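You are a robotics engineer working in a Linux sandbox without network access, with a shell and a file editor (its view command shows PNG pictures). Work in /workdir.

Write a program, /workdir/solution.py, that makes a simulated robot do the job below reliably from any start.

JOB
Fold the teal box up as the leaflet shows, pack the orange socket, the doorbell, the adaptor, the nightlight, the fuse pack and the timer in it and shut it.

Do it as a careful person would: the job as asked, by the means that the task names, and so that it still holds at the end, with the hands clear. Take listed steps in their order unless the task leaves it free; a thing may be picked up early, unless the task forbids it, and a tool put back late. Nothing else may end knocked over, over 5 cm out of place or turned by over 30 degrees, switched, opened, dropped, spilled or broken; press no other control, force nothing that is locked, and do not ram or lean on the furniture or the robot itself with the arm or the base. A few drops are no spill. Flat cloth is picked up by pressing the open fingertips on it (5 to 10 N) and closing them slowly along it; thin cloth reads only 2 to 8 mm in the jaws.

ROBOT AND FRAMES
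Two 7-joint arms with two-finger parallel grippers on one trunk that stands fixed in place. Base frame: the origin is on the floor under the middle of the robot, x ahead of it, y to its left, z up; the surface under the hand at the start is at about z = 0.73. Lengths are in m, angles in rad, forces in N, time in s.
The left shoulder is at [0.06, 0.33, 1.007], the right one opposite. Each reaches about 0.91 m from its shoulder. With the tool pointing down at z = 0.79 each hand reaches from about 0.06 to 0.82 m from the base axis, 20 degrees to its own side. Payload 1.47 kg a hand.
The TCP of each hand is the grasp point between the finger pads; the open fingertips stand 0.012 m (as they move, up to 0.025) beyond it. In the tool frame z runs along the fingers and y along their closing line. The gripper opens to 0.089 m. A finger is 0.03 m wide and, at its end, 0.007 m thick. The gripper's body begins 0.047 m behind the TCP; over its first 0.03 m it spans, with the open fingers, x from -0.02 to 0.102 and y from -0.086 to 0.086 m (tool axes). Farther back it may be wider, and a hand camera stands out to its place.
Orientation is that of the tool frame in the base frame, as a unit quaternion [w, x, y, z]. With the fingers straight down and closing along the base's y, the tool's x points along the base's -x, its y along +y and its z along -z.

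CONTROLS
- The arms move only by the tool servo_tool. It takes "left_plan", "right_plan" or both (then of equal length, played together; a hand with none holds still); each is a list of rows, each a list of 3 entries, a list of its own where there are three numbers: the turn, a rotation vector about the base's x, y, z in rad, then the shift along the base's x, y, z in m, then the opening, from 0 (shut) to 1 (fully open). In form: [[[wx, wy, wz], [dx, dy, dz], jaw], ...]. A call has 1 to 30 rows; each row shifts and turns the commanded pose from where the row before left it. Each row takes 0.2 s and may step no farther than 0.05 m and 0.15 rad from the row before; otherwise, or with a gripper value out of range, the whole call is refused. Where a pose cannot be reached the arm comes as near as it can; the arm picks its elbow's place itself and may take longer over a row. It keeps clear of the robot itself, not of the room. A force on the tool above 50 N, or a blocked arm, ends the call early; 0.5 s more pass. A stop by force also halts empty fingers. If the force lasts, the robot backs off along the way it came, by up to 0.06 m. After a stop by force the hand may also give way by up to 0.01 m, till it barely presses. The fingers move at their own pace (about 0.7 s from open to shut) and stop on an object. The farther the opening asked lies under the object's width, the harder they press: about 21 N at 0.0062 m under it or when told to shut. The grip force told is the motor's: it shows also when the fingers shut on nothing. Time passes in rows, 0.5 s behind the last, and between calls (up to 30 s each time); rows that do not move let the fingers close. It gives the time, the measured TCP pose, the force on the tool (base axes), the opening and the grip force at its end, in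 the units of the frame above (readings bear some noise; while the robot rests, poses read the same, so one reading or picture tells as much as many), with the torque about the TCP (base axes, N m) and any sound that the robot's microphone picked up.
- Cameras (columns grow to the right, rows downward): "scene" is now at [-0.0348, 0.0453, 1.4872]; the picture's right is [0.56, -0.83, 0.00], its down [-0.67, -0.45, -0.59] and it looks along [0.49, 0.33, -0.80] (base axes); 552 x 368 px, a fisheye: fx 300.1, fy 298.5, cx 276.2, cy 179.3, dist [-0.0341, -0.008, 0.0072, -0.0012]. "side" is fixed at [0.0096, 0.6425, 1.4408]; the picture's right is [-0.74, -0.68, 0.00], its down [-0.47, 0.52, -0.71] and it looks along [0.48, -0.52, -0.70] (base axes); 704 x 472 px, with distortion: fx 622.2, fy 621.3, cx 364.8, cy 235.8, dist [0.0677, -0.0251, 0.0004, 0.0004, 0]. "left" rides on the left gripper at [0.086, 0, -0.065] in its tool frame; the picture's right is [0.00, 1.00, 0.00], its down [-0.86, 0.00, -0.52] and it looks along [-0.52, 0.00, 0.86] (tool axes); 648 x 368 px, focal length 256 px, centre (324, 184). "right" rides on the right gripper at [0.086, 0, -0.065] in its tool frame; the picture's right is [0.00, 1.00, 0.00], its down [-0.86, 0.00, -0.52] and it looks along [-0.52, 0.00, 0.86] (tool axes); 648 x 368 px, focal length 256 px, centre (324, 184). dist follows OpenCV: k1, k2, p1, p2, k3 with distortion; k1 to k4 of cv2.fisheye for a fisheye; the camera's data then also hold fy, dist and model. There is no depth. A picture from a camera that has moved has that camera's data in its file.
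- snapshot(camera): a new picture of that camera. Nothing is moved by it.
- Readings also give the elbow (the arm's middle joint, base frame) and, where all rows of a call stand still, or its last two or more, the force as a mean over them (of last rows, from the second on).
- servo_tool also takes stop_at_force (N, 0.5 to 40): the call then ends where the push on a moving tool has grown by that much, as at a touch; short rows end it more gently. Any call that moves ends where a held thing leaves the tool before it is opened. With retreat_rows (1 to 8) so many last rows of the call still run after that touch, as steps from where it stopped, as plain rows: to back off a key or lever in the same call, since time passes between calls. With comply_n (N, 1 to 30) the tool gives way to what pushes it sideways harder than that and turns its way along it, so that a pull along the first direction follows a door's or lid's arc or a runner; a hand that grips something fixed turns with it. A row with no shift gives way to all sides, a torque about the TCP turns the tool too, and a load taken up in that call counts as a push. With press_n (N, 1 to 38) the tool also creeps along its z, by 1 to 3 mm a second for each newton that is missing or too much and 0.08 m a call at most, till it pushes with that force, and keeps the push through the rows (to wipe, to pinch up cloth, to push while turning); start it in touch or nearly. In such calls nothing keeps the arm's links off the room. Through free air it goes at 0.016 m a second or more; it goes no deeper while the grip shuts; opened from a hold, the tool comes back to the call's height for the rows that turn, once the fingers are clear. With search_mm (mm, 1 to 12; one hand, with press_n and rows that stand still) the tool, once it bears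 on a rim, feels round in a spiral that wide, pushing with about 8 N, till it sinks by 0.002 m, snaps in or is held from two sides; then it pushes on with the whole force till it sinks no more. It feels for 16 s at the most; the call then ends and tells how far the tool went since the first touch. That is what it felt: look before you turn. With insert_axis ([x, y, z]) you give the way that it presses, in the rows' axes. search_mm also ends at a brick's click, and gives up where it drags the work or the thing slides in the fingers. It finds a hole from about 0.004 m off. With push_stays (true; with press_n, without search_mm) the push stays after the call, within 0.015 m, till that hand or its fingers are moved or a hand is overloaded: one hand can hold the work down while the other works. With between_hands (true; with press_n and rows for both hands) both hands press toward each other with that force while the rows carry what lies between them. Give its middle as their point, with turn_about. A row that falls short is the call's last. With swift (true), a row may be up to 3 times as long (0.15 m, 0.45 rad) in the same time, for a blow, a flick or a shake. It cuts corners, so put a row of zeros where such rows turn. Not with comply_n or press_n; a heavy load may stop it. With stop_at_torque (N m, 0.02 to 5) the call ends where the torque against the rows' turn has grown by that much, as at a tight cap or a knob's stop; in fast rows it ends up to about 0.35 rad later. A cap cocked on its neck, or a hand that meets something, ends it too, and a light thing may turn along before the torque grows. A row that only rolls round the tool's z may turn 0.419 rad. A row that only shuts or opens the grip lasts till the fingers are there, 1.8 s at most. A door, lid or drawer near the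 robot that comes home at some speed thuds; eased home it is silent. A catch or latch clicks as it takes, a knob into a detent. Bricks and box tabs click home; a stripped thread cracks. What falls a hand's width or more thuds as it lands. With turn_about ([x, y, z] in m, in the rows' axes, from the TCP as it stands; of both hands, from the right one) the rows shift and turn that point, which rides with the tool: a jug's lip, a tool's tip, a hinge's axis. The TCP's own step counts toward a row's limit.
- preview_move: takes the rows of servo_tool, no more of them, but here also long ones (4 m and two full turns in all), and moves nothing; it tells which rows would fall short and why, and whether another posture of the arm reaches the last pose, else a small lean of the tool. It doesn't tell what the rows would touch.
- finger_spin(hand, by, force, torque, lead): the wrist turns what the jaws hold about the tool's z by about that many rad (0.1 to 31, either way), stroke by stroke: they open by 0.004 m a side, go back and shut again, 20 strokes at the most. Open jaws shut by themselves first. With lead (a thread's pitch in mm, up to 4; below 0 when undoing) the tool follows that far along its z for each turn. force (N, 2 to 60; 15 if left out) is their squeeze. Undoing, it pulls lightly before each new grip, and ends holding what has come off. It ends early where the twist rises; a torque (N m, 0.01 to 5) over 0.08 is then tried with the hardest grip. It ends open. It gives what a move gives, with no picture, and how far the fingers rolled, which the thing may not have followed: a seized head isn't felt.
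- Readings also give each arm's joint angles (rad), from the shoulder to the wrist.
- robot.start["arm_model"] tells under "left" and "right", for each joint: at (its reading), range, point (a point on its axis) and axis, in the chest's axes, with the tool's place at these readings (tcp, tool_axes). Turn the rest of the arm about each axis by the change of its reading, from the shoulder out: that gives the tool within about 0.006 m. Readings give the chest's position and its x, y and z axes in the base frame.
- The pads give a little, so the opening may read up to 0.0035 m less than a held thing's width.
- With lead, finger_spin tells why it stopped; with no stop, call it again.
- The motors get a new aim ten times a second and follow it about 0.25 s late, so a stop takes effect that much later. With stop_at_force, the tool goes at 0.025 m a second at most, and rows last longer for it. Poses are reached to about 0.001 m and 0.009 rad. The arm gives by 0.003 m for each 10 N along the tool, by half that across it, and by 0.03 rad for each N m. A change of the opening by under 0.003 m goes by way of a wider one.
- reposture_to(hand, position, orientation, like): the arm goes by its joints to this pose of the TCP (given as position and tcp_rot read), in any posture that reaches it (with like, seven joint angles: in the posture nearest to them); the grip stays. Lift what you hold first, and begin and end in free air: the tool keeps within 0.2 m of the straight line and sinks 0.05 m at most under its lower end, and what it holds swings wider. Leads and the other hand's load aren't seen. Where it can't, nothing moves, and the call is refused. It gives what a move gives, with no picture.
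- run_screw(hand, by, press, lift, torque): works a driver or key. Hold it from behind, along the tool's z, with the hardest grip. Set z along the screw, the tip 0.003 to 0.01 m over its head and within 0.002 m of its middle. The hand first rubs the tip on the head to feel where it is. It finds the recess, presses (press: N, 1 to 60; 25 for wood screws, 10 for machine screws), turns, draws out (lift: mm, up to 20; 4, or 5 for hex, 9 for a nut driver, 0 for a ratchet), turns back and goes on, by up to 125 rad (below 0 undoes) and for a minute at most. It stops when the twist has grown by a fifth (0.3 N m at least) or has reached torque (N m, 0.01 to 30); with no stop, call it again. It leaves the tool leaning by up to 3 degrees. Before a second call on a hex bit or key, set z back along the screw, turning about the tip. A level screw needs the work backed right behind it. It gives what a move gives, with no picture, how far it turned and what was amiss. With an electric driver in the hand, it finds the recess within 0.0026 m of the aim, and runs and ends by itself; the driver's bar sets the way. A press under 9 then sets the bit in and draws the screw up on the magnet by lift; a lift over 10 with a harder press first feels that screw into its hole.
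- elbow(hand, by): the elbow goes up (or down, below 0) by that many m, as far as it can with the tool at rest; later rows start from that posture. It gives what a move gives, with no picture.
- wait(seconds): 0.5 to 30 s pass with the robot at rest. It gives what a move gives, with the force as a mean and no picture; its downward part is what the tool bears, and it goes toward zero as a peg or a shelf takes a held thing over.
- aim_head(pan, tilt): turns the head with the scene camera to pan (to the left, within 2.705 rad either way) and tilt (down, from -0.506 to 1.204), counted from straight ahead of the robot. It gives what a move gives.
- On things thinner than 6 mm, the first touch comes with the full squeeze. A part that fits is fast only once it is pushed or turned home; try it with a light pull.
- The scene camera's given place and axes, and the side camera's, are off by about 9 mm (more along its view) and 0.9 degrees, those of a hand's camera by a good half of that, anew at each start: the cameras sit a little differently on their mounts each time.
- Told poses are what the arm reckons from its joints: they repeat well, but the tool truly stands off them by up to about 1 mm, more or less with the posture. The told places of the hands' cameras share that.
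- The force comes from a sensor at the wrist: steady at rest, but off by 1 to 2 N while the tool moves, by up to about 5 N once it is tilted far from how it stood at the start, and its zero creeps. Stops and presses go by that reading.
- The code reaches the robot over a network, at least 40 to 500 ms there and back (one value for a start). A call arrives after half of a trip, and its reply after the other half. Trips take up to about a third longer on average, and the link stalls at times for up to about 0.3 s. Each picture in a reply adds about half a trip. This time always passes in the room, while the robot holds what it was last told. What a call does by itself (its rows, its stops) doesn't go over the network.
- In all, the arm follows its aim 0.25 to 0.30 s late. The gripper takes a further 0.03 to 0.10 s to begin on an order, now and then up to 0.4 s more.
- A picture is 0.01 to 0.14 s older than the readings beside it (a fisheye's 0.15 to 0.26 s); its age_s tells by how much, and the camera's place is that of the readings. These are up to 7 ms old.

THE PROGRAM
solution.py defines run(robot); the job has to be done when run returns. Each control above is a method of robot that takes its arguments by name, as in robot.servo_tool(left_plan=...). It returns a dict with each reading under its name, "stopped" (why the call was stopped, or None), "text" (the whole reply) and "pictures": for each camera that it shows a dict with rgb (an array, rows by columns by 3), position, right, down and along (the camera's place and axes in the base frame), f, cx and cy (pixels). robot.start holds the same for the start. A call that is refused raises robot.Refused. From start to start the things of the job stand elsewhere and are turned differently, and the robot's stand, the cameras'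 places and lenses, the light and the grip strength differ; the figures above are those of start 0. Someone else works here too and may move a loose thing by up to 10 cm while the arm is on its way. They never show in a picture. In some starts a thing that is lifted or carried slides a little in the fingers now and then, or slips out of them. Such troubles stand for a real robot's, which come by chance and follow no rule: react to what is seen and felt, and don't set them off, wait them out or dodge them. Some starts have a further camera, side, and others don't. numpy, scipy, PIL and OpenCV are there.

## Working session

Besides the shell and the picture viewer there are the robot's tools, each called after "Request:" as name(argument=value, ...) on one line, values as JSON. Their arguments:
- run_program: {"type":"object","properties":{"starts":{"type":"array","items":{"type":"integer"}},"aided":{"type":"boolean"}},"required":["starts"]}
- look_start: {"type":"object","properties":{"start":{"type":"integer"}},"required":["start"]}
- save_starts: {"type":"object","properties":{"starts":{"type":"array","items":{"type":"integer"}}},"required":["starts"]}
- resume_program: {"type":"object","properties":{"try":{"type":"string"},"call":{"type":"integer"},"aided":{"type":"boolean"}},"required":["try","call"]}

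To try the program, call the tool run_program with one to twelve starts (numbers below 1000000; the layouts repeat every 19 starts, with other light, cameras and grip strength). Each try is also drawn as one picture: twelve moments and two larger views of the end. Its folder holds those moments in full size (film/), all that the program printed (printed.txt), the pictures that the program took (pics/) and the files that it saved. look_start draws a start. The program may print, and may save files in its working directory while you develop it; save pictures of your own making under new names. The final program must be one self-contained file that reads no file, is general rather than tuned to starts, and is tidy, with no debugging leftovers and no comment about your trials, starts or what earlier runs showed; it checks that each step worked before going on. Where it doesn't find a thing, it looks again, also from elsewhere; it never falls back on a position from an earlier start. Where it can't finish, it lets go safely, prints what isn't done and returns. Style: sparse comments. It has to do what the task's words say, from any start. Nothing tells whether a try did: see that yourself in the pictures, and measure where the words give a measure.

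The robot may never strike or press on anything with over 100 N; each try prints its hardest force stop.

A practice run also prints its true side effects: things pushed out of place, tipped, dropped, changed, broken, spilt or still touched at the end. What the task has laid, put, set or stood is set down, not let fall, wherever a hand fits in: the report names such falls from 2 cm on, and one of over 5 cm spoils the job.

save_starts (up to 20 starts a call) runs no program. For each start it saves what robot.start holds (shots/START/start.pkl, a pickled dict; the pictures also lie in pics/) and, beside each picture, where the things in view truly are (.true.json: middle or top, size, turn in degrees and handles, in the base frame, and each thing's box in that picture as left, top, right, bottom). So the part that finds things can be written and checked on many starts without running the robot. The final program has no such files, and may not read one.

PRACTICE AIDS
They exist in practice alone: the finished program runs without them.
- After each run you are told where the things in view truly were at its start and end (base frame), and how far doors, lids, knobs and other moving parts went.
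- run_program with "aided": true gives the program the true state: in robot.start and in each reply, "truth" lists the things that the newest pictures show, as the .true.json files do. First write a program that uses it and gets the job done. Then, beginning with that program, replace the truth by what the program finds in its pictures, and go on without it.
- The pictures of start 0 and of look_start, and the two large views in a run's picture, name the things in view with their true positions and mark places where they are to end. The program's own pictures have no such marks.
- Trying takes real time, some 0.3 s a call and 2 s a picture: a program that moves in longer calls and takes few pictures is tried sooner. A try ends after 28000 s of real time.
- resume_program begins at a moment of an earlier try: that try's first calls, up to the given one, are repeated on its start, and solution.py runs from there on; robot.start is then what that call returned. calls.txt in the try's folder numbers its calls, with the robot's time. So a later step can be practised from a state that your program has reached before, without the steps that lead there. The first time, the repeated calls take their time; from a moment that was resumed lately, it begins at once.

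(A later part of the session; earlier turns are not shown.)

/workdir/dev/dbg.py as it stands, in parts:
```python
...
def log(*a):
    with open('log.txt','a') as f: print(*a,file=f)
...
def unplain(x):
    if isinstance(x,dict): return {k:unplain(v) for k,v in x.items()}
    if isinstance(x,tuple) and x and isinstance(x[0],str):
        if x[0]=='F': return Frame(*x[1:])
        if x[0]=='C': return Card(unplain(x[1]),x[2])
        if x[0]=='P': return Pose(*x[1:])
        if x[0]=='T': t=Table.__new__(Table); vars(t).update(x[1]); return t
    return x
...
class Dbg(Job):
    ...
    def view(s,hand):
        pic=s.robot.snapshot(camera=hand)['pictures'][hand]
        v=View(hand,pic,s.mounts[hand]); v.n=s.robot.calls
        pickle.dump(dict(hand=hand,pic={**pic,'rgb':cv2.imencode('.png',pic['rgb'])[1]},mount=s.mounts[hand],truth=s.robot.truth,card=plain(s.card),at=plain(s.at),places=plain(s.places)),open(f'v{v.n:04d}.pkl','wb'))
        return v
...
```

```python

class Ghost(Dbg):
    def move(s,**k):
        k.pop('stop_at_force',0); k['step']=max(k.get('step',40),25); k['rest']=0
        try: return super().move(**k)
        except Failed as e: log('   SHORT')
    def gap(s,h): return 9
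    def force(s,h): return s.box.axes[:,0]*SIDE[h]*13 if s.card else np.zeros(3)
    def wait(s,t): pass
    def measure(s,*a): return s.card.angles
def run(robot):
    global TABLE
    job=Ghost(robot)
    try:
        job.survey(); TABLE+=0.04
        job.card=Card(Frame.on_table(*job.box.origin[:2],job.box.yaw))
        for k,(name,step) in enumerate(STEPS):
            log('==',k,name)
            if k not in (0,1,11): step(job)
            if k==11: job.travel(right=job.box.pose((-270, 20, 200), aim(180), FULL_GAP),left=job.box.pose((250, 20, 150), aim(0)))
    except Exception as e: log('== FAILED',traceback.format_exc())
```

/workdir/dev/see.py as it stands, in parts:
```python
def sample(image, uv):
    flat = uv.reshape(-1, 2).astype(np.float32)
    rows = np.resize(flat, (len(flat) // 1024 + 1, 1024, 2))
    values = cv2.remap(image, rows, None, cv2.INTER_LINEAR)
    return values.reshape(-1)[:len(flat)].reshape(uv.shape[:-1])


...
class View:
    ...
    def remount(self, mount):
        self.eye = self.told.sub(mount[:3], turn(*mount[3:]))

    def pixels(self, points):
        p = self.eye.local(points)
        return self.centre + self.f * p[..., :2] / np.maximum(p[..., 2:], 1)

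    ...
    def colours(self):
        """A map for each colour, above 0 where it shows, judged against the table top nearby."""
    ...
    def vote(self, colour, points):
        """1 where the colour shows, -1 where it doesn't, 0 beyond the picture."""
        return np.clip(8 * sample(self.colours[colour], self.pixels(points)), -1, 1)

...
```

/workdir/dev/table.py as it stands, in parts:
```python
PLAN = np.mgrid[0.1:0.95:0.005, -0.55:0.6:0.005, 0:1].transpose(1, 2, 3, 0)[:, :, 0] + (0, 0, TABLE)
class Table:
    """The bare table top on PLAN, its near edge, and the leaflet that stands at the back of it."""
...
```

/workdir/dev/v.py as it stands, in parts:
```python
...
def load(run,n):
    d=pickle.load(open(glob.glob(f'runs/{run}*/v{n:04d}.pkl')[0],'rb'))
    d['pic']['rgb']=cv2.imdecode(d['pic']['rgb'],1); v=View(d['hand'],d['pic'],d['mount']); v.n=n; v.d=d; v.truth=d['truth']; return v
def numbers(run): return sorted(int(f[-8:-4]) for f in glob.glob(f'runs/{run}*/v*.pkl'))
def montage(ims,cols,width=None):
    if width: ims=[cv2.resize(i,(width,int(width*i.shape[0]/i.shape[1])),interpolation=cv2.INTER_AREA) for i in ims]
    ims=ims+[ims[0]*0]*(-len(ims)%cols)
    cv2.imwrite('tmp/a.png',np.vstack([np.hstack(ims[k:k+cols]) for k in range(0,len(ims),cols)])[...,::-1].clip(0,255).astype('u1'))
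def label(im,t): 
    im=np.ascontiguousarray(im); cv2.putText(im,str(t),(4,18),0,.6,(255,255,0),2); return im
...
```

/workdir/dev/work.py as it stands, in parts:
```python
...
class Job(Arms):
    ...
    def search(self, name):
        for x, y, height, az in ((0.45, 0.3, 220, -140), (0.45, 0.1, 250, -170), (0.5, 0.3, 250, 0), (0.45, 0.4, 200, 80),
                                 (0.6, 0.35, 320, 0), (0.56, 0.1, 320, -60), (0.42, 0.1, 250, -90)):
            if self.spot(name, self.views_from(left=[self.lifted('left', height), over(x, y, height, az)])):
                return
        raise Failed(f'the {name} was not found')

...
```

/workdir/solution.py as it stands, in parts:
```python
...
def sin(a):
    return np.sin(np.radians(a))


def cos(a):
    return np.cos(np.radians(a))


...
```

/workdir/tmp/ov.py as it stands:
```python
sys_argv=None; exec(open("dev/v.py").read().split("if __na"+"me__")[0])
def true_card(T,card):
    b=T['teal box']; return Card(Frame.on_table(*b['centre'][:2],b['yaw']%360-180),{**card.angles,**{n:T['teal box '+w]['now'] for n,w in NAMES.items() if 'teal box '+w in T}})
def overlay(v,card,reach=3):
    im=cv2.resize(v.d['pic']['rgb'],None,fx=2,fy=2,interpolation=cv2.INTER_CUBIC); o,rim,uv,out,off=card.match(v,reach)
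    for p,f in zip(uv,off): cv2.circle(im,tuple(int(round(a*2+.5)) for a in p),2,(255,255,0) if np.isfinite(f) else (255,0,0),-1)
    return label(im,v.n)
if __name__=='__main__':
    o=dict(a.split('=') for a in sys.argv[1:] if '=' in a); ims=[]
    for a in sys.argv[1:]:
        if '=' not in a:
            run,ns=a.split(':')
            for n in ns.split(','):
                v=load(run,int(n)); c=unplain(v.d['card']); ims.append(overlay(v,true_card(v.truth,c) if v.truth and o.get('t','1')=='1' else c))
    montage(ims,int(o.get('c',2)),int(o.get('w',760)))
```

```bash
cd /workdir; cat > tmp/tr.py <<'EOF'
import pickle,sys,glob,re,numpy as np
def trace(run):
    out=[]
    with open(glob.glob(f'/workdir/runs/{run}*/trace.pkl')[0],'rb') as f:
        while True:
            try: out.append(pickle.load(f))
            except EOFError: return out
def tags(run):
    return {int(m[1]):m[2] for m in re.finditer(r'^\[(\d+) \d+\] (\S+)',open(glob.glob(f'/workdir/runs/{run}*/log.txt')[0]).read(),re.M)}
if __name__=='__main__':
    run,h=sys.argv[1:3]; T=tags(run); last=None; thr=float(sys.argv[3]) if len(sys.argv)>3 else 25
    for n,k,kw,r in trace(run):
        q=np.degrees(r[h+'_joint angles']); short=h+' hand out' in r['text']
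        if last is None or abs(q-last).max()>thr or short:
            print(n,T.get(n,''),' '.join(f'{a:.0f}' for a in q),'SHORT '+re.search(r'\(row.*',r['text'])[0][:70] if short else ''); last=q
EOF
python3 tmp/tr.py 044_start21 right 35; grep -c SHORT runs/044*/log.txt; grep -h 'out of reach' runs/044*/log.txt | sed 's/|[lr] .*||//' | cut -c1-190
```

```text
1 move:1419 91 -37 -54 129 -30 77 -127 
4 move:1419 67 -2 -46 110 -2 72 21 
7 move:1419 46 -14 -54 137 -14 52 82 
10 move:1419 85 -45 -100 129 -56 57 -69 
16 move:1419 149 -27 -123 150 -50 -9 -19 
31 move:1419 111 -63 -93 130 -39 42 -52 
32 move:1419 152 -16 -121 152 -49 -9 -13 
34 move:1419 118 -30 -83 146 -39 15 -25 
36 move:1419 141 -56 -106 103 -34 47 -50 
43 move:1419 114 -45 -85 143 -35 31 -37 
50 move:1419 137 -58 -106 98 -33 54 -57 
57 move:1419 93 -50 -75 153 -36 36 -42 
64  156 -34 -124 99 -17 54 124 
88 move:1419 88 -65 -100 124 -25 57 3 
99 move:1419 133 -27 -99 95 -27 81 37 
100 move:1419 87 -32 -70 110 -30 83 25 
105 move:1419 172 -44 -114 56 -28 116 47 
108  164 -40 -90 87 -50 113 -28 
111 move:1419 175 -50 -94 65 -50 125 10 SHORT (row 4: joint 1 at its end (1 is at the shoulder); short by 0.015 m an
113 move:1419 145 -68 -41 131 -58 116 -74 
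116  156 -36 -81 96 -39 113 -5 
119 move:1419 132 -89 -30 139 -61 131 -87 
120 move:1419 113 -72 -61 108 -63 110 50 
129 move:1419 82 54 -55 93 -18 90 32 
130 move:1419 81 12 -60 115 -7 66 25 
134 move:1419 37 -49 -40 133 -29 88 100 
142 move:1419 30 49 -37 63 44 100 51 
144 move:1419 54 22 -43 100 36 75 56 
146 move:1419 70 -10 -43 140 13 37 77 
150 move:1419 50 -15 -24 132 -7 62 119 
151  40 52 -21 58 32 111 112 
160  51 -9 -28 125 -1 69 115 
runs/044_start21/log.txt:1
runs/044_start31/log.txt:115
runs/044_start32/log.txt:34
runs/044_start34/log.txt:0
[111 246] move:1419  right hand out of reach, approached as far as the arm can: row 4 (row 4: joint 1 at its end (1 is at the shoulder); short by 0.015 m and 0.0 rad)
[1 3] move:1419  left hand out of reach, approached as far as the arm can: row 10 (row 10: the arm would meet the robot's body; short by 0.001 m and 0.052 rad)
[4 4] move:1419  left hand out of reach, approached as far as the arm can: row 1 (row 1: the arm would meet the robot's body; short by 0.006 m and 0.087 rad)
[7 10] move:1419  left hand out of reach, approached as far as the arm can: row 2 (row 2: the arm would meet the robot's body; short by 0.009 m and 0.017 rad)
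[10 14] move:1419  left hand out of reach, approached as far as the arm can: row 2 (row 2: the arm would meet the robot's body; short by 0.013 m and 0.14 rad)
[11 15] move:1419  left hand out of reach, approached as far as the arm can: row 1 (row 1: the arm would meet the robot's body; short by 0.017 m and 0.14 rad)
[13 18] move:1419  left hand out of reach, approached as far as the arm can: row 1 (row 1: the arm would meet the robot's body; short by 0.017 m and 0.14 rad)
[14 19] move:1419  left hand out of reach, approached as far as the arm can: row 1 (row 1: the arm would meet the robot's body; short by 0.011 m and 0.14 rad)
[15 22] move:1419  left hand out of reach, approached as far as the arm can: row 10 (row 10: joint 7 at its end (1 is at the shoulder); short by 0.003 m and 0.087 rad)
[16 24] move:1419  left hand out of reach, approached as far as the arm can: row 1 (row 1: joint 7 at its end (1 is at the shoulder); short by 0.008 m and 0.122 rad)
[17 25] move:1419  left hand out of reach, approached as far as the arm can: row 1 (row 1: joint 7 at its end (1 is at the shoulder); short by 0.01 m and 0.122 rad)
[19 28] move:1419  left hand out of reach, approached as far as the arm can: row 1 (row 1: joint 7 at its end (1 is at the shoulder); short by 0.006 m and 0.122 rad)
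[20 29] move:1419  left hand out of reach, approached as far as the arm can: row 1 (row 1: joint 7 at its end (1 is at the shoulder); short by 0.006 m and 0.122 rad)
[21 29] move:1419  left hand out of reach, approached as far as the arm can: row 1 (row 1: joint 7 at its end (1 is at the shoulder); short by 0.006 m and 0.122 rad)
[22 30] move:1419  left hand out of reach, approached as far as the arm can: row 1 (row 1: joint 7 at its end (1 is at the shoulder); short by 0.006 m and 0.122 rad)
[23 31] move:1419  left hand out of reach, approached as far as the arm can: row 1 (row 1: joint 7 at its end (1 is at the shoulder); short by 0.006 m and 0.122 rad)
[24 32] move:1419  left hand out of reach, approached as far as the arm can: row 1 (row 1: joint 7 at its end (1 is at the shoulder); short by 0.005 m and 0.122 rad)
[25 33] move:1419  left hand out of reach, approached as far as the arm can: row 1 (row 1: joint 7 at its end (1 is at the shoulder); short by 0.005 m and 0.122 rad)
[26 33] move:1419  left hand out of reach, approached as far as the arm can: row 1 (row 1: joint 7 at its end (1 is at the shoulder); short by 0.005 m and 0.122 rad)
[27 34] move:1419  left hand out of reach, approached as far as the arm can: row 1 (row 1: joint 7 at its end (1 is at the shoulder); short by 0.005 m and 0.122 rad)
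[28 35] move:1419  left hand out of reach, approached as far as the arm can: row 1 (row 1: joint 7 at its end (1 is at the shoulder); short by 0.005 m and 0.122 rad)
[29 36] move:1419  left hand out of reach, approached as far as the arm can: row 1 (row 1: joint 7 at its end (1 is at the shoulder); short by 0.006 m and 0.122 rad)
[30 37] move:1419  left hand out of reach, approached as far as the arm can: row 1 (row 1: joint 7 at its end (1 is at the shoulder); short by 0.006 m and 0.122 rad)
[31 40] move:1419  left hand out of reach, approached as far as the arm can: row 9 (row 9: joint 7 at its end (1 is at the shoulder); short by 0.005 m and 0.122 rad)
[32 41] move:1419  left hand out of reach, approached as far as the arm can: row 1 (row 1: joint 7 at its end (1 is at the shoulder); short by 0.009 m and 0.122 rad)
[33 42] move:1419  left hand out of reach, approached as far as the arm can: row 1 (row 1: joint 7 at its end (1 is at the shoulder); short by 0.011 m and 0.122 rad)
[34 42] move:1419  left hand out of reach, approached as far as the arm can: row 1 (row 1: joint 7 at its end (1 is at the shoulder); short by 0.009 m and 0.122 rad)
[35 45] move:1419  left hand out of reach, approached as far as the arm can: row 7 (row 7: joint 7 at its end (1 is at the shoulder); short by 0.005 m and 0.122 rad)
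[36 46] move:1419  left hand out of reach, approached as far as the arm can: row 1 (row 1: joint 7 at its end (1 is at the shoulder); short by 0.007 m and 0.122 rad)
[37 47] move:1419  left hand out of reach, approached as far as the arm can: row 1 (row 1: joint 7 at its end (1 is at the shoulder); short by 0.008 m and 0.122 rad)
[39 49] move:1419  left hand out of reach, approached as far as the arm can: row 1 (row 1: joint 7 at its end (1 is at the shoulder); short by 0.008 m and 0.122 rad)
[40 50] move:1419  left hand out of reach, approached as far as the arm can: row 1 (row 1: joint 7 at its end (1 is at the shoulder); short by 0.008 m and 0.122 rad)
[42 56] move:1419  left hand out of reach, approached as far as the arm can: row 6 (row 6: joint 7 at its end (1 is at the shoulder); short by 0.005 m and 0.122 rad)
[43 57] move:1419  left hand out of reach, approached as far as the arm can: row 1 (row 1: joint 7 at its end (1 is at the shoulder); short by 0.007 m and 0.122 rad)
[44 58] move:1419  left hand out of reach, approached as far as the arm can: row 1 (row 1: joint 7 at its end (1 is at the shoulder); short by 0.008 m and 0.122 rad)
[46 60] move:1419  left hand out of reach, approached as far as the arm can: row 1 (row 1: joint 7 at its end (1 is at the shoulder); short by 0.008 m and 0.122 rad)
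[47 61] move:1419  left hand out of reach, approached as far as the arm can: row 1 (row 1: joint 7 at its end (1 is at the shoulder); short by 0.008 m and 0.122 rad)
[49 65] move:1419  left hand out of reach, approached as far as the arm can: row 6 (row 6: joint 7 at its end (1 is at the shoulder); short by 0.005 m and 0.122 rad)
[50 67] move:1419  left hand out of reach, approached as far as the arm can: row 1 (row 1: joint 7 at its end (1 is at the shoulder); short by 0.007 m and 0.122 rad)
[51 67] move:1419  left hand out of reach, approached as far as the arm can: row 1 (row 1: joint 7 at its end (1 is at the shoulder); short by 0.008 m and 0.122 rad)
[52 69] move:1419  left hand out of reach, approached as far as the arm can: row 1 (row 1: joint 7 at its end (1 is at the shoulder); short by 0.009 m and 0.122 rad)
[55 78] move:1419  left hand out of reach, approached as far as the arm can: row 1 (row 1: joint 7 at its end (1 is at the shoulder); short by 0.009 m and 0.122 rad)
[56 79] move:1419  left hand out of reach, approached as far as the arm can: row 4 (row 4: joint 7 at its end (1 is at the shoulder); short by 0.005 m and 0.122 rad)
[57 80] move:1419  left hand out of reach, approached as far as the arm can: row 1 (row 1: joint 7 at its end (1 is at the shoulder); short by 0.007 m and 0.122 rad)
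[58 81] move:1419  left hand out of reach, approached as far as the arm can: row 1 (row 1: joint 7 at its end (1 is at the shoulder); short by 0.008 m and 0.122 rad)
[59 82] move:1419  left hand out of reach, approached as far as the arm can: row 1 (row 1: joint 7 at its end (1 is at the shoulder); short by 0.009 m and 0.122 rad)
[62 90] move:1419  left hand out of reach, approached as far as the arm can: row 1 (row 1: joint 7 at its end (1 is at the shoulder); short by 0.009 m and 0.122 rad)
[63 92] move:1419  left hand out of reach, approached as far as the arm can: row 4 (row 4: joint 7 at its end (1 is at the shoulder); short by 0.005 m and 0.122 rad)
[64 94] move:1419  left hand out of reach, approached as far as the arm can: row 1 (row 1: joint 7 at its end (1 is at the shoulder); short by 0.004 m and 0.07 rad)
[65 95] move:1419  left hand out of reach, approached as far as the arm can: row 1 (row 1: joint 7 at its end (1 is at the shoulder); short by 0.015 m and 0.105 rad)
[68 98] move:1419  left hand out of reach, approached as far as the arm can: row 1 (row 1: joint 7 at its end (1 is at the shoulder); short by 0.014 m and 0.105 rad)
[69 98] move:1419  left hand out of reach, approached as far as the arm can: row 1 (row 1: joint 7 at its end (1 is at the shoulder); short by 0.014 m and 0.105 rad)
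[70 99] move:1419  left hand out of reach, approached as far as the arm can: row 1 (row 1: joint 7 at its end (1 is at the shoulder); short by 0.011 m and 0.122 rad)
[71 100] move:1419  left hand out of reach, approached as far as the arm can: row 1 (row 1: joint 7 at its end (1 is at the shoulder); short by 0.012 m and 0.122 rad)
[72 101] move:1419  left hand out of reach, approached as far as the arm can: row 1 (row 1: joint 7 at its end (1 is at the shoulder); short by 0.015 m and 0.14 rad)
[73 103] move:1419  left hand out of reach, approached as far as the arm can: row 1 (row 1: joint 7 at its end (1 is at the shoulder); short by 0.015 m and 0.14 rad)
[74 104] move:1419  left hand out of reach, approached as far as the arm can: row 1 (row 1: joint 7 at its end (1 is at the shoulder); short by 0.016 m and 0.14 rad)
[75 105] move:1419  left hand out of reach, approached as far as the arm can: row 1 (row 1: joint 7 at its end (1 is at the shoulder); short by 0.017 m and 0.14 rad)
[76 106] move:1419  left hand out of reach, approached as far as the arm can: row 1 (row 1: joint 7 at its end (1 is at the shoulder); short by 0.018 m and 0.14 rad)
[77 107] move:1419  left hand out of reach, approached as far as the arm can: row 1 (row 1: joint 7 at its end (1 is at the shoulder); short by 0.018 m and 0.14 rad)
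[78 108] move:1419  left hand out of reach, approached as far as the arm can: row 1 (row 1: joint 7 at its end (1 is at the shoulder); short by 0.018 m and 0.14 rad)
[79 108] move:1419  left hand out of reach, approached as far as the arm can: row 1 (row 1: joint 7 at its end (1 is at the shoulder); short by 0.018 m and 0.14 rad)
[80 109] move:1419  left hand out of reach, approached as far as the arm can: row 1 (row 1: joint 7 at its end (1 is at the shoulder); short by 0.018 m and 0.14 rad)
[83 113] move:1419  left hand out of reach, approached as far as the arm can: row 1 (row 1: joint 7 at its end (1 is at the shoulder); short by 0.018 m and 0.14 rad)
[84 114] move:1419  left hand out of reach, approached as far as the arm can: row 1 (row 1: joint 1, 7 at its end (1 is at the shoulder); short by 0.017 m and 0.122 rad)
[85 115] move:1419  left hand out of reach, approached as far as the arm can: row 1 (row 1: joint 1, 7 at its end (1 is at the shoulder); short by 0.02 m and 0.14 rad)
[86 117] move:1419  left hand out of reach, approached as far as the arm can: row 6 (row 6: joint 1, 7 at its end (1 is at the shoulder); short by 0.012 m and 0.017 rad)
[89 124] move:1419  left hand out of reach, approached as far as the arm can: row 2 (row 2: joint 1, 7 at its end (1 is at the shoulder); short by 0.012 m and 0.14 rad)
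[90 125] move:1419  left hand out of reach, approached as far as the arm can: row 1 (row 1: joint 1, 7 at its end (1 is at the shoulder); short by 0.02 m and 0.14 rad)
[91 126] move:1419  left hand out of reach, approached as far as the arm can: row 1 (row 1: joint 1, 7 at its end (1 is at the shoulder); short by 0.02 m and 0.14 rad)
[93 128] move:1419  left hand out of reach, approached as far as the arm can: row 1 (row 1: joint 1, 7 at its end (1 is at the shoulder); short by 0.018 m and 0.122 rad)
[97 136] move:1419  left hand out of reach, approached as far as the arm can: row 1 (row 1: joint 1, 7 at its end (1 is at the shoulder); short by 0.02 m and 0.14 rad)
[98 138] move:1419  left hand out of reach, approached as far as the arm can: row 7 (row 7: joint 7 at its end (1 is at the shoulder); short by 0.02 m and 0.07 rad)
[100 141] move:1419  left hand out of reach, approached as far as the arm can: row 2 (row 2: joint 7 at its end (1 is at the shoulder); short by 0.012 m and 0.14 rad)
[101 142] move:1419  left hand out of reach, approached as far as the arm can: row 1 (row 1: joint 7 at its end (1 is at the shoulder); short by 0.02 m and 0.14 rad)
[102 143] move:1419  left hand out of reach, approached as far as the arm can: row 1 (row 1: joint 7 at its end (1 is at the shoulder); short by 0.019 m and 0.14 rad)
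[103 144] move:1419  left hand out of reach, approached as far as the arm can: row 1 (row 1: joint 7 at its end (1 is at the shoulder); short by 0.013 m and 0.105 rad)
[107 153] move:1419  right hand out of reach, approached as far as the arm can: row 19 (row 19: the arm would meet the other arm; short by 0.002 m and 0.052 rad)
[108 154] move:1419  right hand out of reach, approached as far as the arm can: row 1 (row 1: the arm would meet the other arm; short by 0.003 m and 0.087 rad)
[109 157] move:1419  right hand out of reach, approached as far as the arm can: row 5 (row 5: the arm would meet the other arm; short by 0.024 m and 0.0 rad)
[110 158] move:1419  left hand out of reach, approached as far as the arm can: row 1 (row 1: joint 7 at its end (1 is at the shoulder); short by 0.013 m and 0.105 rad)
[111 159] move:1419  right hand out of reach, approached as far as the arm can: row 1 (row 1: the arm would meet the other arm; short by 0.012 m and 0.105 rad)
[112 160] move:1419  right hand out of reach, approached as far as the arm can: row 1 (row 1: the arm would meet the other arm; short by 0.008 m and 0.105 rad)
[113 161] move:1419  right hand out of reach, approached as far as the arm can: row 1 (row 1: the arm would meet the other arm; short by 0.008 m and 0.105 rad)
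[114 162] move:1419  right hand out of reach, approached as far as the arm can: row 1 (row 1: the arm would meet the other arm; short by 0.008 m and 0.105 rad)
[115 163] move:1419  right hand out of reach, approached as far as the arm can: row 1 (row 1: the arm would meet the other arm; short by 0.04 m and 0.105 rad)
[116 164] move:1419  right hand out of reach, approached as far as the arm can: row 1 (row 1: the arm would meet the other arm; short by 0.012 m and 0.105 rad)
[118 167] move:1419  left hand out of reach, approached as far as the arm can: row 1 (row 1: joint 7 at its end (1 is at the shoulder); short by 0.014 m and 0.105 rad)
[119 169] move:1419  left hand out of reach, approached as far as the arm can: row 1 (row 1: joint 7 at its end (1 is at the shoulder); short by 0.019 m and 0.14 rad)
[120 171] move:1419  left hand out of reach, approached as far as the arm can: row 6 (row 6: joint 7 at its end (1 is at the shoulder); short by 0.028 m and 0.087 rad)
[121 172] move:1419  left hand out of reach, approached as far as the arm can: row 2 (row 2: joint 7 at its end (1 is at the shoulder); short by 0.011 m and 0.105 rad)
[122 173] move:1419  left hand out of reach, approached as far as the arm can: row 1 (row 1: joint 7 at its end (1 is at the shoulder); short by 0.015 m and 0.105 rad)
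[126 183] move:1419  right hand out of reach, approached as far as the arm can: row 18 (row 18: the arm would meet the other arm; short by 0.003 m and 0.07 rad)
[127 183] move:1419  right hand out of reach, approached as far as the arm can: row 1 (row 1: the arm would meet the other arm; short by 0.006 m and 0.14 rad)
[129 188] move:1419  left hand out of reach, approached as far as the arm can: row 1 (row 1: joint 7 at its end (1 is at the shoulder); short by 0.015 m and 0.105 rad)
[130 190] move:1419  left hand out of reach, approached as far as the arm can: row 4 (row 4: joint 7 at its end (1 is at the shoulder); short by 0.025 m and 0.087 rad)
[132 195] move:1419  left hand out of reach, approached as far as the arm can: row 2 (row 2: joint 7 at its end (1 is at the shoulder); short by 0.011 m and 0.105 rad)
[133 196] move:1419  left hand out of reach, approached as far as the arm can: row 1 (row 1: joint 7 at its end (1 is at the shoulder); short by 0.014 m and 0.105 rad)
[134 196] move:1419  left hand out of reach, approached as far as the arm can: row 1 (row 1: joint 7 at its end (1 is at the shoulder); short by 0.014 m and 0.105 rad)
[135 199] move:1419  left hand out of reach, approached as far as the arm can: row 11 (row 11: joint 1 at its end (1 is at the shoulder); short by 0.019 m and 0.035 rad)
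[137 204] move:1419  left hand out of reach, approached as far as the arm can: row 1 (row 1: joint 2, 7 at its end (1 is at the shoulder); short by 0.017 m and 0.0 rad)
[138 205] move:1419  left hand out of reach, approached as far as the arm can: row 1 (row 1: joint 2, 7 at its end (1 is at the shoulder); short by 0.025 m and 0.105 rad)
[139 206] move:1419  left hand out of reach, approached as far as the arm can: row 1 (row 1: joint 2, 7 at its end (1 is at the shoulder); short by 0.024 m and 0.087 rad)
[140 207] move:1419  left hand out of reach, approached as far as the arm can: row 1 (row 1: joint 2, 7 at its end (1 is at the shoulder); short by 0.025 m and 0.087 rad)
[141 208] move:1419  left hand out of reach, approached as far as the arm can: row 1 (row 1: joint 2, 7 at its end (1 is at the shoulder); short by 0.018 m and 0.087 rad)
[142 209] move:1419  left hand out of reach, approached as far as the arm can: row 1 (row 1: joint 2, 7 at its end (1 is at the shoulder); short by 0.015 m and 0.105 rad)
[143 211] move:1419  left hand out of reach, approached as far as the arm can: row 1 (row 1: joint 2, 7 at its end (1 is at the shoulder); short by 0.016 m and 0.105 rad)
[144 212] move:1419  left hand out of reach, approached as far as the arm can: row 1 (row 1: joint 2, 7 at its end (1 is at the shoulder); short by 0.015 m and 0.087 rad)
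[145 213] move:1419  left hand out of reach, approached as far as the arm can: row 1 (row 1: joint 2, 7 at its end (1 is at the shoulder); short by 0.017 m and 0.087 rad)
[147 217] move:1419  left hand out of reach, approached as far as the arm can: row 1 (row 1: joint 2, 7 at its end (1 is at the shoulder); short by 0.004 m and 0.122 rad)
[149 221] move:1419  left hand out of reach, approached as far as the arm can: row 1 (row 1: joint 2, 7 at its end (1 is at the shoulder); short by 0.005 m and 0.122 rad)
[150 223] move:1419  left hand out of reach, approached as far as the arm can: row 1 (row 1: joint 2, 7 at its end (1 is at the shoulder); short by 0.005 m and 0.122 rad)
[151 224] move:1419  left hand out of reach, approached as far as the arm can: row 1 (row 1: joint 2, 7 at its end (1 is at the shoulder); short by 0.005 m and 0.122 rad)
[152 224] move:1419  left hand out of reach, approached as far as the arm can: row 1 (row 1: joint 2, 7 at its end (1 is at the shoulder); short by 0.005 m and 0.122 rad)
[153 225] move:1419  left hand out of reach, approached as far as the arm can: row 1 (row 1: joint 2, 7 at its end (1 is at the shoulder); short by 0.006 m and 0.14 rad)
[154 226] move:1419  left hand out of reach, approached as far as the arm can: row 1 (row 1: joint 2, 7 at its end (1 is at the shoulder); short by 0.006 m and 0.14 rad)
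[155 228] move:1419  left hand out of reach, approached as far as the arm can: row 6 (row 6: joint 2, 7 at its end (1 is at the shoulder); short by 0.003 m and 0.0 rad)
[64 144] move:1419  right hand out of reach, approached as far as the arm can: row 19 (row 19: joint 6, 7 at its end (1 is at the shoulder); short by 0.002 m and 0.07 rad)
[65 145] move:1419  right hand out of reach, approached as far as the arm can: row 1 (row 1: joint 6, 7 at its end (1 is at the shoulder); short by 0.014 m and 0.105 rad)
[66 146] move:1419  right hand out of reach, approached as far as the arm can: row 1 (row 1: joint 6, 7 at its end (1 is at the shoulder); short by 0.016 m and 0.105 rad)
[67 147] move:1419  right hand out of reach, approached as far as the arm can: row 1 (row 1: joint 6, 7 at its end (1 is at the shoulder); short by 0.014 m and 0.105 rad)
[69 148] move:1419  right hand out of reach, approached as far as the arm can: row 1 (row 1: joint 6, 7 at its end (1 is at the shoulder); short by 0.016 m and 0.105 rad)
[71 153] move:1419  left hand out of reach, approached as far as the arm can: row 4 (row 4: the arm would meet the other arm; short by 0.003 m and 0.017 rad)
[82 166] move:1419  right hand out of reach, approached as far as the arm can: row 1 (row 1: joint 6, 7 at its end (1 is at the shoulder); short by 0.023 m and 0.0 rad)
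[86 171] move:1419  right hand out of reach, approached as far as the arm can: row 6 (row 6: joint 6, 7 at its end (1 is at the shoulder); short by 0.001 m and 0.087 rad)
[104 210] move:1419  right hand out of reach, approached as far as the arm can: row 3 (row 3: joint 6, 7 at its end (1 is at the shoulder); short by 0.013 m and 0.052 rad)
[105 211] move:1419  right hand out of reach, approached as far as the arm can: row 1 (row 1: joint 6, 7 at its end (1 is at the shoulder); short by 0.023 m and 0.017 rad)
[106 212] move:1419  right hand out of reach, approached as far as the arm can: row 1 (row 1: joint 6, 7 at its end (1 is at the shoulder); short by 0.033 m and 0.035 rad)
[107 214] move:1419  right hand out of reach, approached as far as the arm can: row 1 (row 1: joint 6, 7 at its end (1 is at the shoulder); short by 0.032 m and 0.035 rad)
[108 217] move:1419  right hand out of reach, approached as far as the arm can: row 15 (row 15: joint 5, 6 at its end (1 is at the shoulder); short by 0.005 m and 0.052 rad)
[109 219] move:1419  right hand out of reach, approached as far as the arm can: row 1 (row 1: joint 5, 6 at its end (1 is at the shoulder); short by 0.005 m and 0.087 rad)
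[127 276] move:1419  right hand out of reach, approached as far as the arm can: row 16 (row 16: the arm would meet the other arm; short by 0.003 m and 0.087 rad)
[128 277] move:1419  right hand out of reach, approached as far as the arm can: row 1 (row 1: the arm would meet the other arm; short by 0.005 m and 0.122 rad)
[132 290] move:1419  right hand out of reach, approached as far as the arm can: row 7 (row 7: joint 6, 7 at its end (1 is at the shoulder); short by 0.006 m and 0.052 rad)
[137 306] move:1419  left hand out of reach, approached as far as the arm can: row 5 (row 5: the arm would meet the other arm; short by 0.004 m and 0.0 rad)
[138 307] move:1419  left hand out of reach, approached as far as the arm can: row 1 (row 1: the arm would meet the other arm; short by 0.036 m and 0.0 rad)
[139 308] move:1419  right hand out of reach, approached as far as the arm can: row 1 (row 1: joint 6, 7 at its end (1 is at the shoulder); short by 0.009 m and 0.07 rad)
[140 309] move:1419  right hand out of reach, approached as far as the arm can: row 1 (row 1: joint 6, 7 at its end (1 is at the shoulder); short by 0.02 m and 0.052 rad)
[141 310] move:1419  right hand out of reach, approached as far as the arm can: row 1 (row 1: joint 6, 7 at its end (1 is at the shoulder); short by 0.022 m and 0.035 rad)
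[142 311] move:1419  right hand out of reach, approached as far as the arm can: row 1 (row 1: joint 6, 7 at its end (1 is at the shoulder); short by 0.033 m and 0.052 rad)
[143 312] move:1419  right hand out of reach, approached as far as the arm can: row 1 (row 1: joint 6, 7 at its end (1 is at the shoulder); short by 0.032 m and 0.052 rad)
[144 313] move:1419  right hand out of reach, approached as far as the arm can: row 1 (row 1: joint 6, 7 at its end (1 is at the shoulder); short by 0.031 m and 0.052 rad)
[145 314] move:1419  right hand out of reach, approached as far as the arm can: row 1 (row 1: joint 6, 7 at its end (1 is at the shoulder); short by 0.024 m and 0.035 rad)
[146 315] move:1419  right hand out of reach, approached as far as the arm can: row 1 (row 1: joint 6, 7 at its end (1 is at the shoulder); short by 0.024 m and 0.035 rad)
[147 317] move:1419  right hand out of reach, approached as far as the arm can: row 2 (row 2: joint 6, 7 at its end (1 is at the shoulder); short by 0.025 m and 0.035 rad)
[148 318] move:1419  right hand out of reach, approached as far as the arm can: row 2 (row 2: joint 6, 7 at its end (1 is at the shoulder); short by 0.033 m and 0.0 rad)
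[149 319] move:1419  right hand out of reach, approached as far as the arm can: row 1 (row 1: joint 6, 7 at its end (1 is at the shoulder); short by 0.02 m and 0.087 rad)
[150 320] move:1419  right hand out of reach, approached as far as the arm can: row 1 (row 1: joint 6, 7 at its end (1 is at the shoulder); short by 0.023 m and 0.07 rad)
[153 333] move:1419  right hand out of reach, approached as far as the arm can: row 1 (row 1: joint 6, 7 at its end (1 is at the shoulder); short by 0.03 m and 0.087 rad)
[157 339] move:1419  right hand out of reach, approached as far as the arm can: row 1 (row 1: joint 6, 7 at its end (1 is at the shoulder); short by 0.014 m and 0.0 rad)
[158 340] move:1419  right hand out of reach, approached as far as the arm can: row 2 (row 2: joint 6, 7 at its end (1 is at the shoulder); short by 0.032 m and 0.0 rad)
```

```bash
cd /workdir
cat > tmp/ik.py <<'EOF'
import sys,pickle,numpy as np
sys.path.insert(0,'/workdir/tmp'); from tr import trace,tags
from scipy.spatial.transform import Rotation as R
np.set_printoptions(precision=0,suppress=True,linewidth=200)
M=pickle.load(open('/workdir/shots/0/start.pkl','rb'))['arm_model']
def rod(a,t):
    K=np.array([[0,-a[2],a[1]],[a[2],0,-a[0]],[-a[1],a[0],0]]); return np.eye(3)+np.sin(t)*K+(1-np.cos(t))*K@K
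class Arm:
    def __init__(s,h):
        m=M[h]; s.q0=np.array(m['at']); s.P=np.array(m['point']); s.A=np.array(m['axis']); s.A/=np.linalg.norm(s.A,axis=1)[:,None]; s.t=np.array(m['tcp']); s.T=np.array(m['tool_axes']).T; s.lim=np.array(m['range'])
    def fk(s,q):
        Rm,t=np.eye(3),np.zeros(3); P=[];A=[]
        for k in range(7):
            P.append(Rm@s.P[k]+t); A.append(Rm@s.A[k]); r=rod(s.A[k],q[k]-s.q0[k]); t=t+Rm@(s.P[k]-r@s.P[k]); Rm=Rm@r
        p=Rm@s.t+t; P=np.array(P); A=np.array(A)
        return p,Rm@s.T,np.vstack([np.cross(A,p-P).T,A.T]),P
    def go(s,q,p,Rt,W=np.ones(7),null=None,n=6):
        for i in range(n):
            p0,R0,J,_=s.fk(q); e=np.r_[p-p0,R.from_matrix(Rt@R0.T).as_rotvec()]
            Jp=(J*W).T@np.linalg.inv((J*W)@J.T+1e-6*np.eye(6)); dq=Jp@e
            if null is not None and i==0: dq=dq+(np.eye(7)-Jp@J)@null(q)
            q=np.clip(q+dq,*s.lim.T)
        return q
if __name__=='__main__':
    run,h=sys.argv[1:3]; a=Arm(h); q=None; errs=[]
    for n,k,kw,r in trace(run):
        qn=np.array(r[h+'_joint angles'])
        if q is not None and h+'_plan' in kw and 'out of reach' not in r['text']:
            p,Rt,_,_=a.fk(q); q1=q
            for w,d,_ in kw[h+'_plan']:
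                p=p+d; Rt=R.from_rotvec(w).as_matrix()@Rt; q1=a.go(q1,p,Rt)
            e=np.degrees(q1-qn); errs.append(abs(e).max())
            if abs(e).max()>float(sys.argv[3]): print(n,len(kw[h+'_plan']),np.degrees(q),np.degrees(qn),e)
        q=qn
    print(np.percentile(errs,[50,75,90,100]))
EOF
python3 tmp/ik.py 044_start21 right 4 | head -30
```

```text
33 23 [ 152.  -16. -121.  152.  -49.   -9.  -13.] [ 164.  -22. -135.  142.  -43.   -8.  -23.] [ -1.  -1.  -1.  -2. -13.   1.  12.]
64 30 [111. -57. -94. 130. -31.  39. -57.] [ 156.  -34. -124.   99.  -17.   54.  124.] [  8.   5. -11.   1.  10.  -2.  -6.]
127 3 [ 105. -100.  -65.  119.  -58.   88.   49.] [104. -98. -74. 124. -61.  78.  49.] [ 2. -5.  3. -1. -4.  5.  2.]
129 20 [103. -97. -73. 124. -61.  78.  49.] [ 82.  54. -55.  93. -18.  90.  32.] [  93. -116.  -58.   -6.  -63.   50.   37.]
[  1.   1.   2. 116.]
```

```bash
cd /workdir && cat > tmp/t12.py <<'EOF'
exec(open("tmp/ov.py").read().split("\nif __name")[0])
ims=[]
for run in sys.argv[1:]:
    st=unplain(pickle.load(open(glob.glob(f'runs/{run}*/state1.pkl')[0],'rb')))
    views=[load(run,n) for n in numbers(run) if n<=st['calls']][:8]
    for v in views: v.remount(st['mounts'][v.hand])
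    votes=np.array([view.vote('wood', PLAN) * sample(view.clear, view.pixels(PLAN)) for view in views])
    t=Table(views,st['card']); im=np.zeros(PLAN.shape,'u1'); im[...,0]=t.bare*200; im[...,2]=(votes.min(0)<0)*200
    for p in t.leaflet[t.leaflet[:,2]<.735]:
        i,j=((p[:2]-PLAN[0,0,:2])/.005).round().astype(int)
        if 0<=i<im.shape[0] and 0<=j<im.shape[1]: im[i,j]=(0,255,0)
    ims.append(label(cv2.resize(im[::-1,::-1],None,fx=2,fy=2,interpolation=0),run[-2:]))
montage(ims,4)
EOF
python3 tmp/t12.py 043_start19 043_start20 043_start21 043_start23 043_start24 043_start25 043_start27 043_start29 043_start32 043_start34 043_start35 041_start0; cp tmp/a.png tmp/b.png; python3 dev/v.py 043_start19:2,3,5,6,8,9 c=3 w=560
```

```text
Traceback (most recent call last):
  File "/workdir/dev/v.py", line 19, in <module>
    run,ns=a.split(':'); ims+=[label(load(run,int(n)).d['pic']['rgb'],n) for n in ns.split(',')]
                                     ~~~~^^^^^^^^^^^^
  File "/workdir/dev/v.py", line 6, in load
    d=pickle.load(open(glob.glob(f'runs/{run}*/v{n:04d}.pkl')[0],'rb'))
                       ~~~~~~~~~~~~~~~~~~~~~~~~~~~~~~~~~~~~~~^^^
IndexError: list index out of range
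```

View /workdir/tmp/b.png

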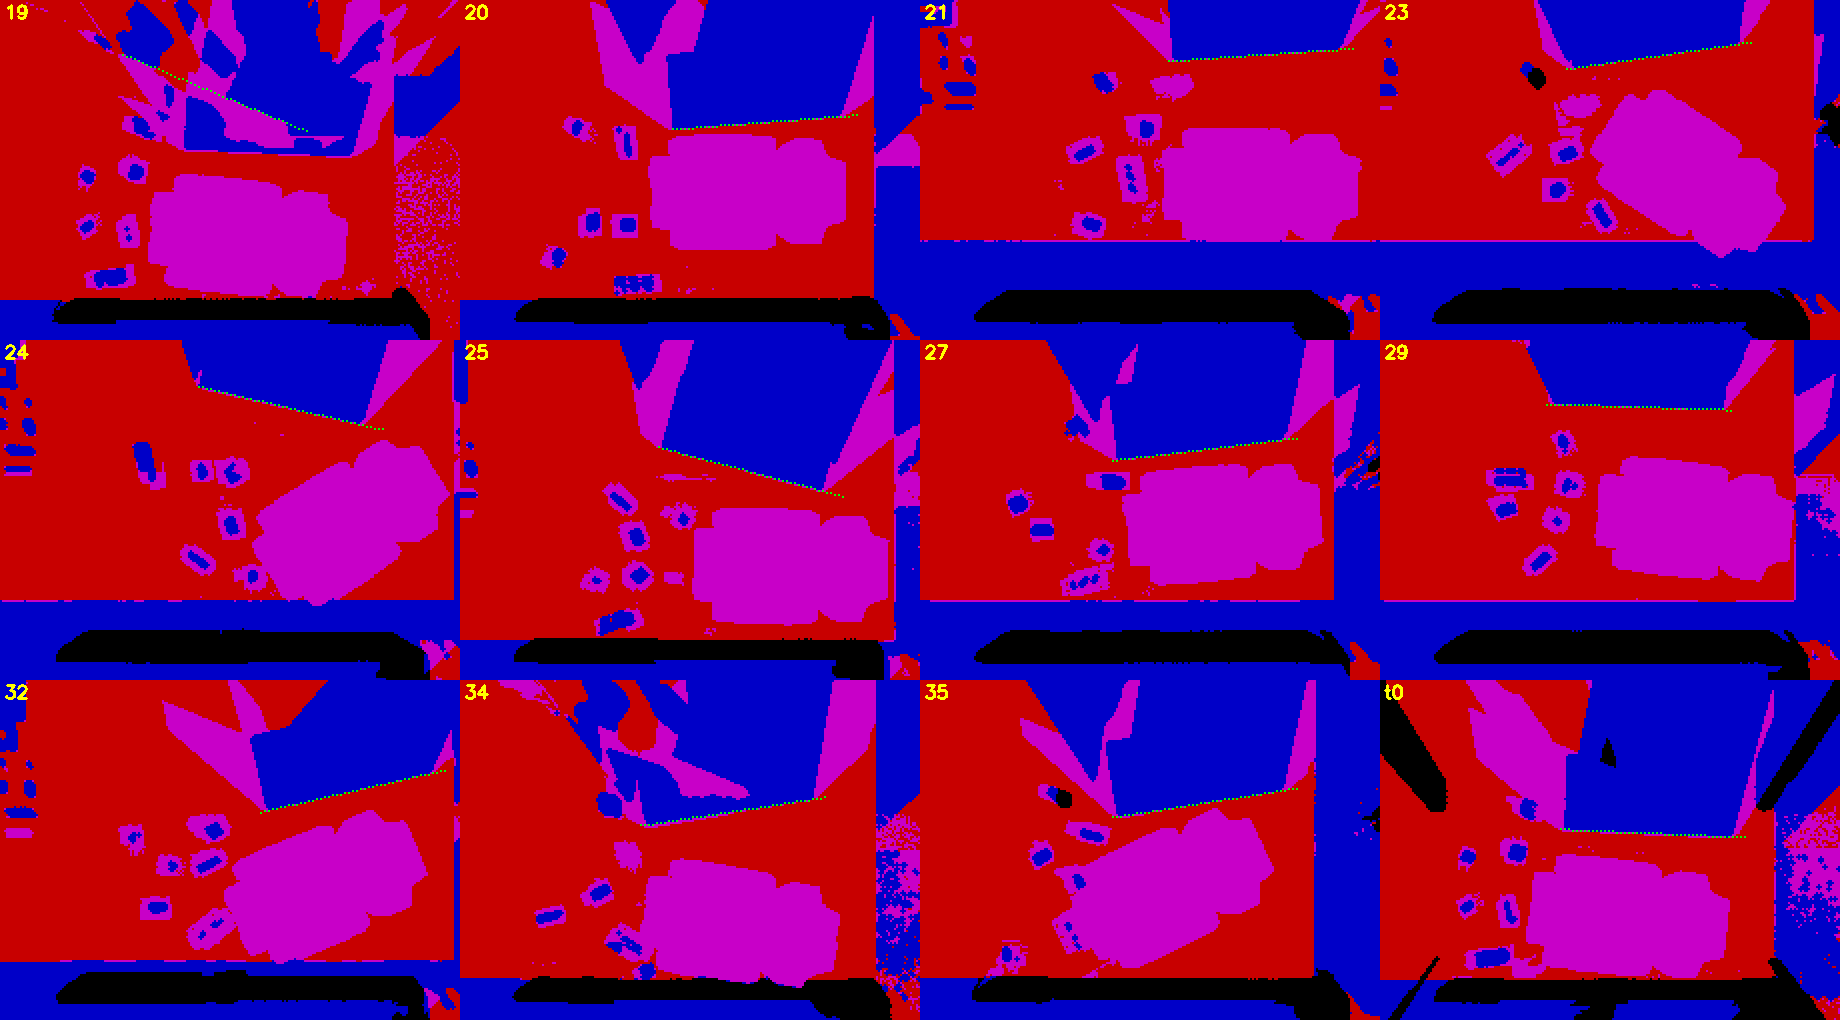

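View /workdir/tmp/a.png

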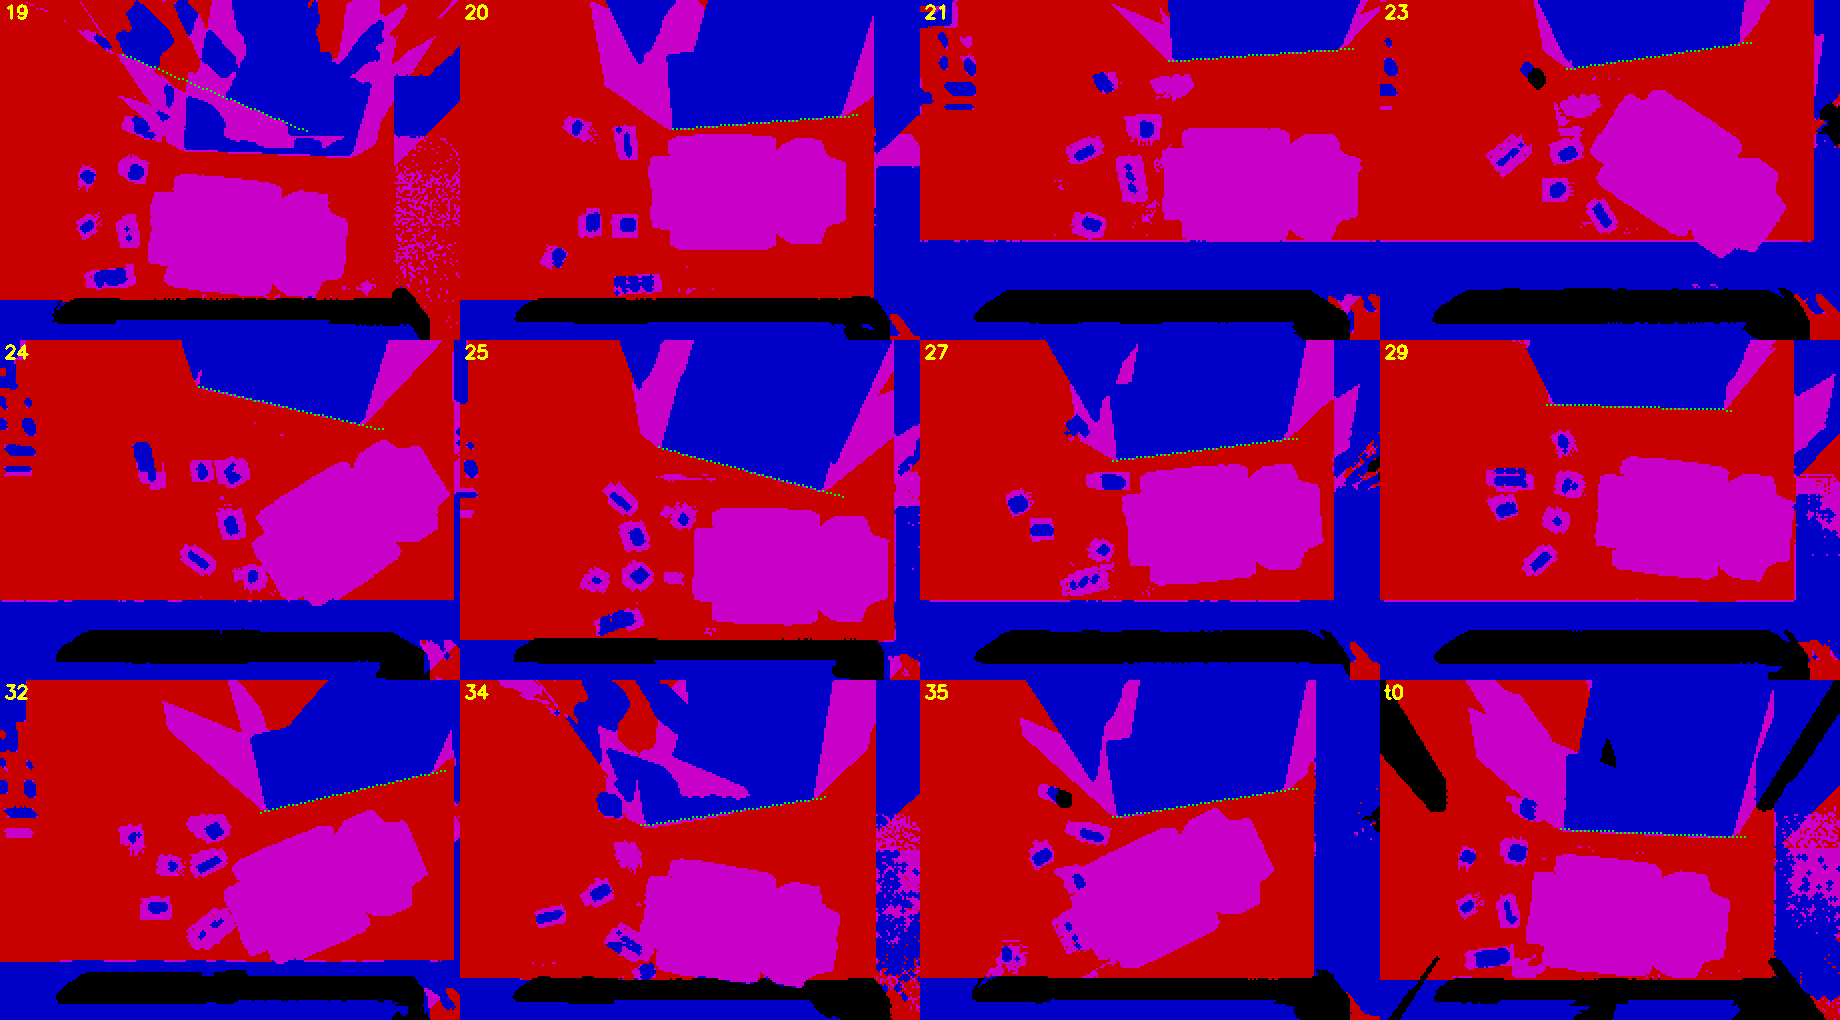

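```bash
cd /workdir && ls runs/043_start19/v00[01]* | tr '\n' ' '; python3 - <<'EOF'
exec(open("tmp/ov.py").read().split("\nif __name")[0])
ims=[]
for n in numbers('043_start19')[:6]:
    v=load('043_start19',n); im=v.d['pic']['rgb'].copy(); m=(v.colours['wood']>0)&(np.indices(im.shape[:2]).sum(0)%6==0); im[m]=(0,255,0); ims.append(label(im,n))
montage(ims,3,560)
EOF
```

```text
runs/043_start19/v0003.pkl runs/043_start19/v0004.pkl runs/043_start19/v0006.pkl runs/043_start19/v0007.pkl runs/043_start19/v0009.pkl runs/043_start19/v0010.pkl runs/043_start19/v0012.pkl runs/043_start19/v0014.pkl 
```

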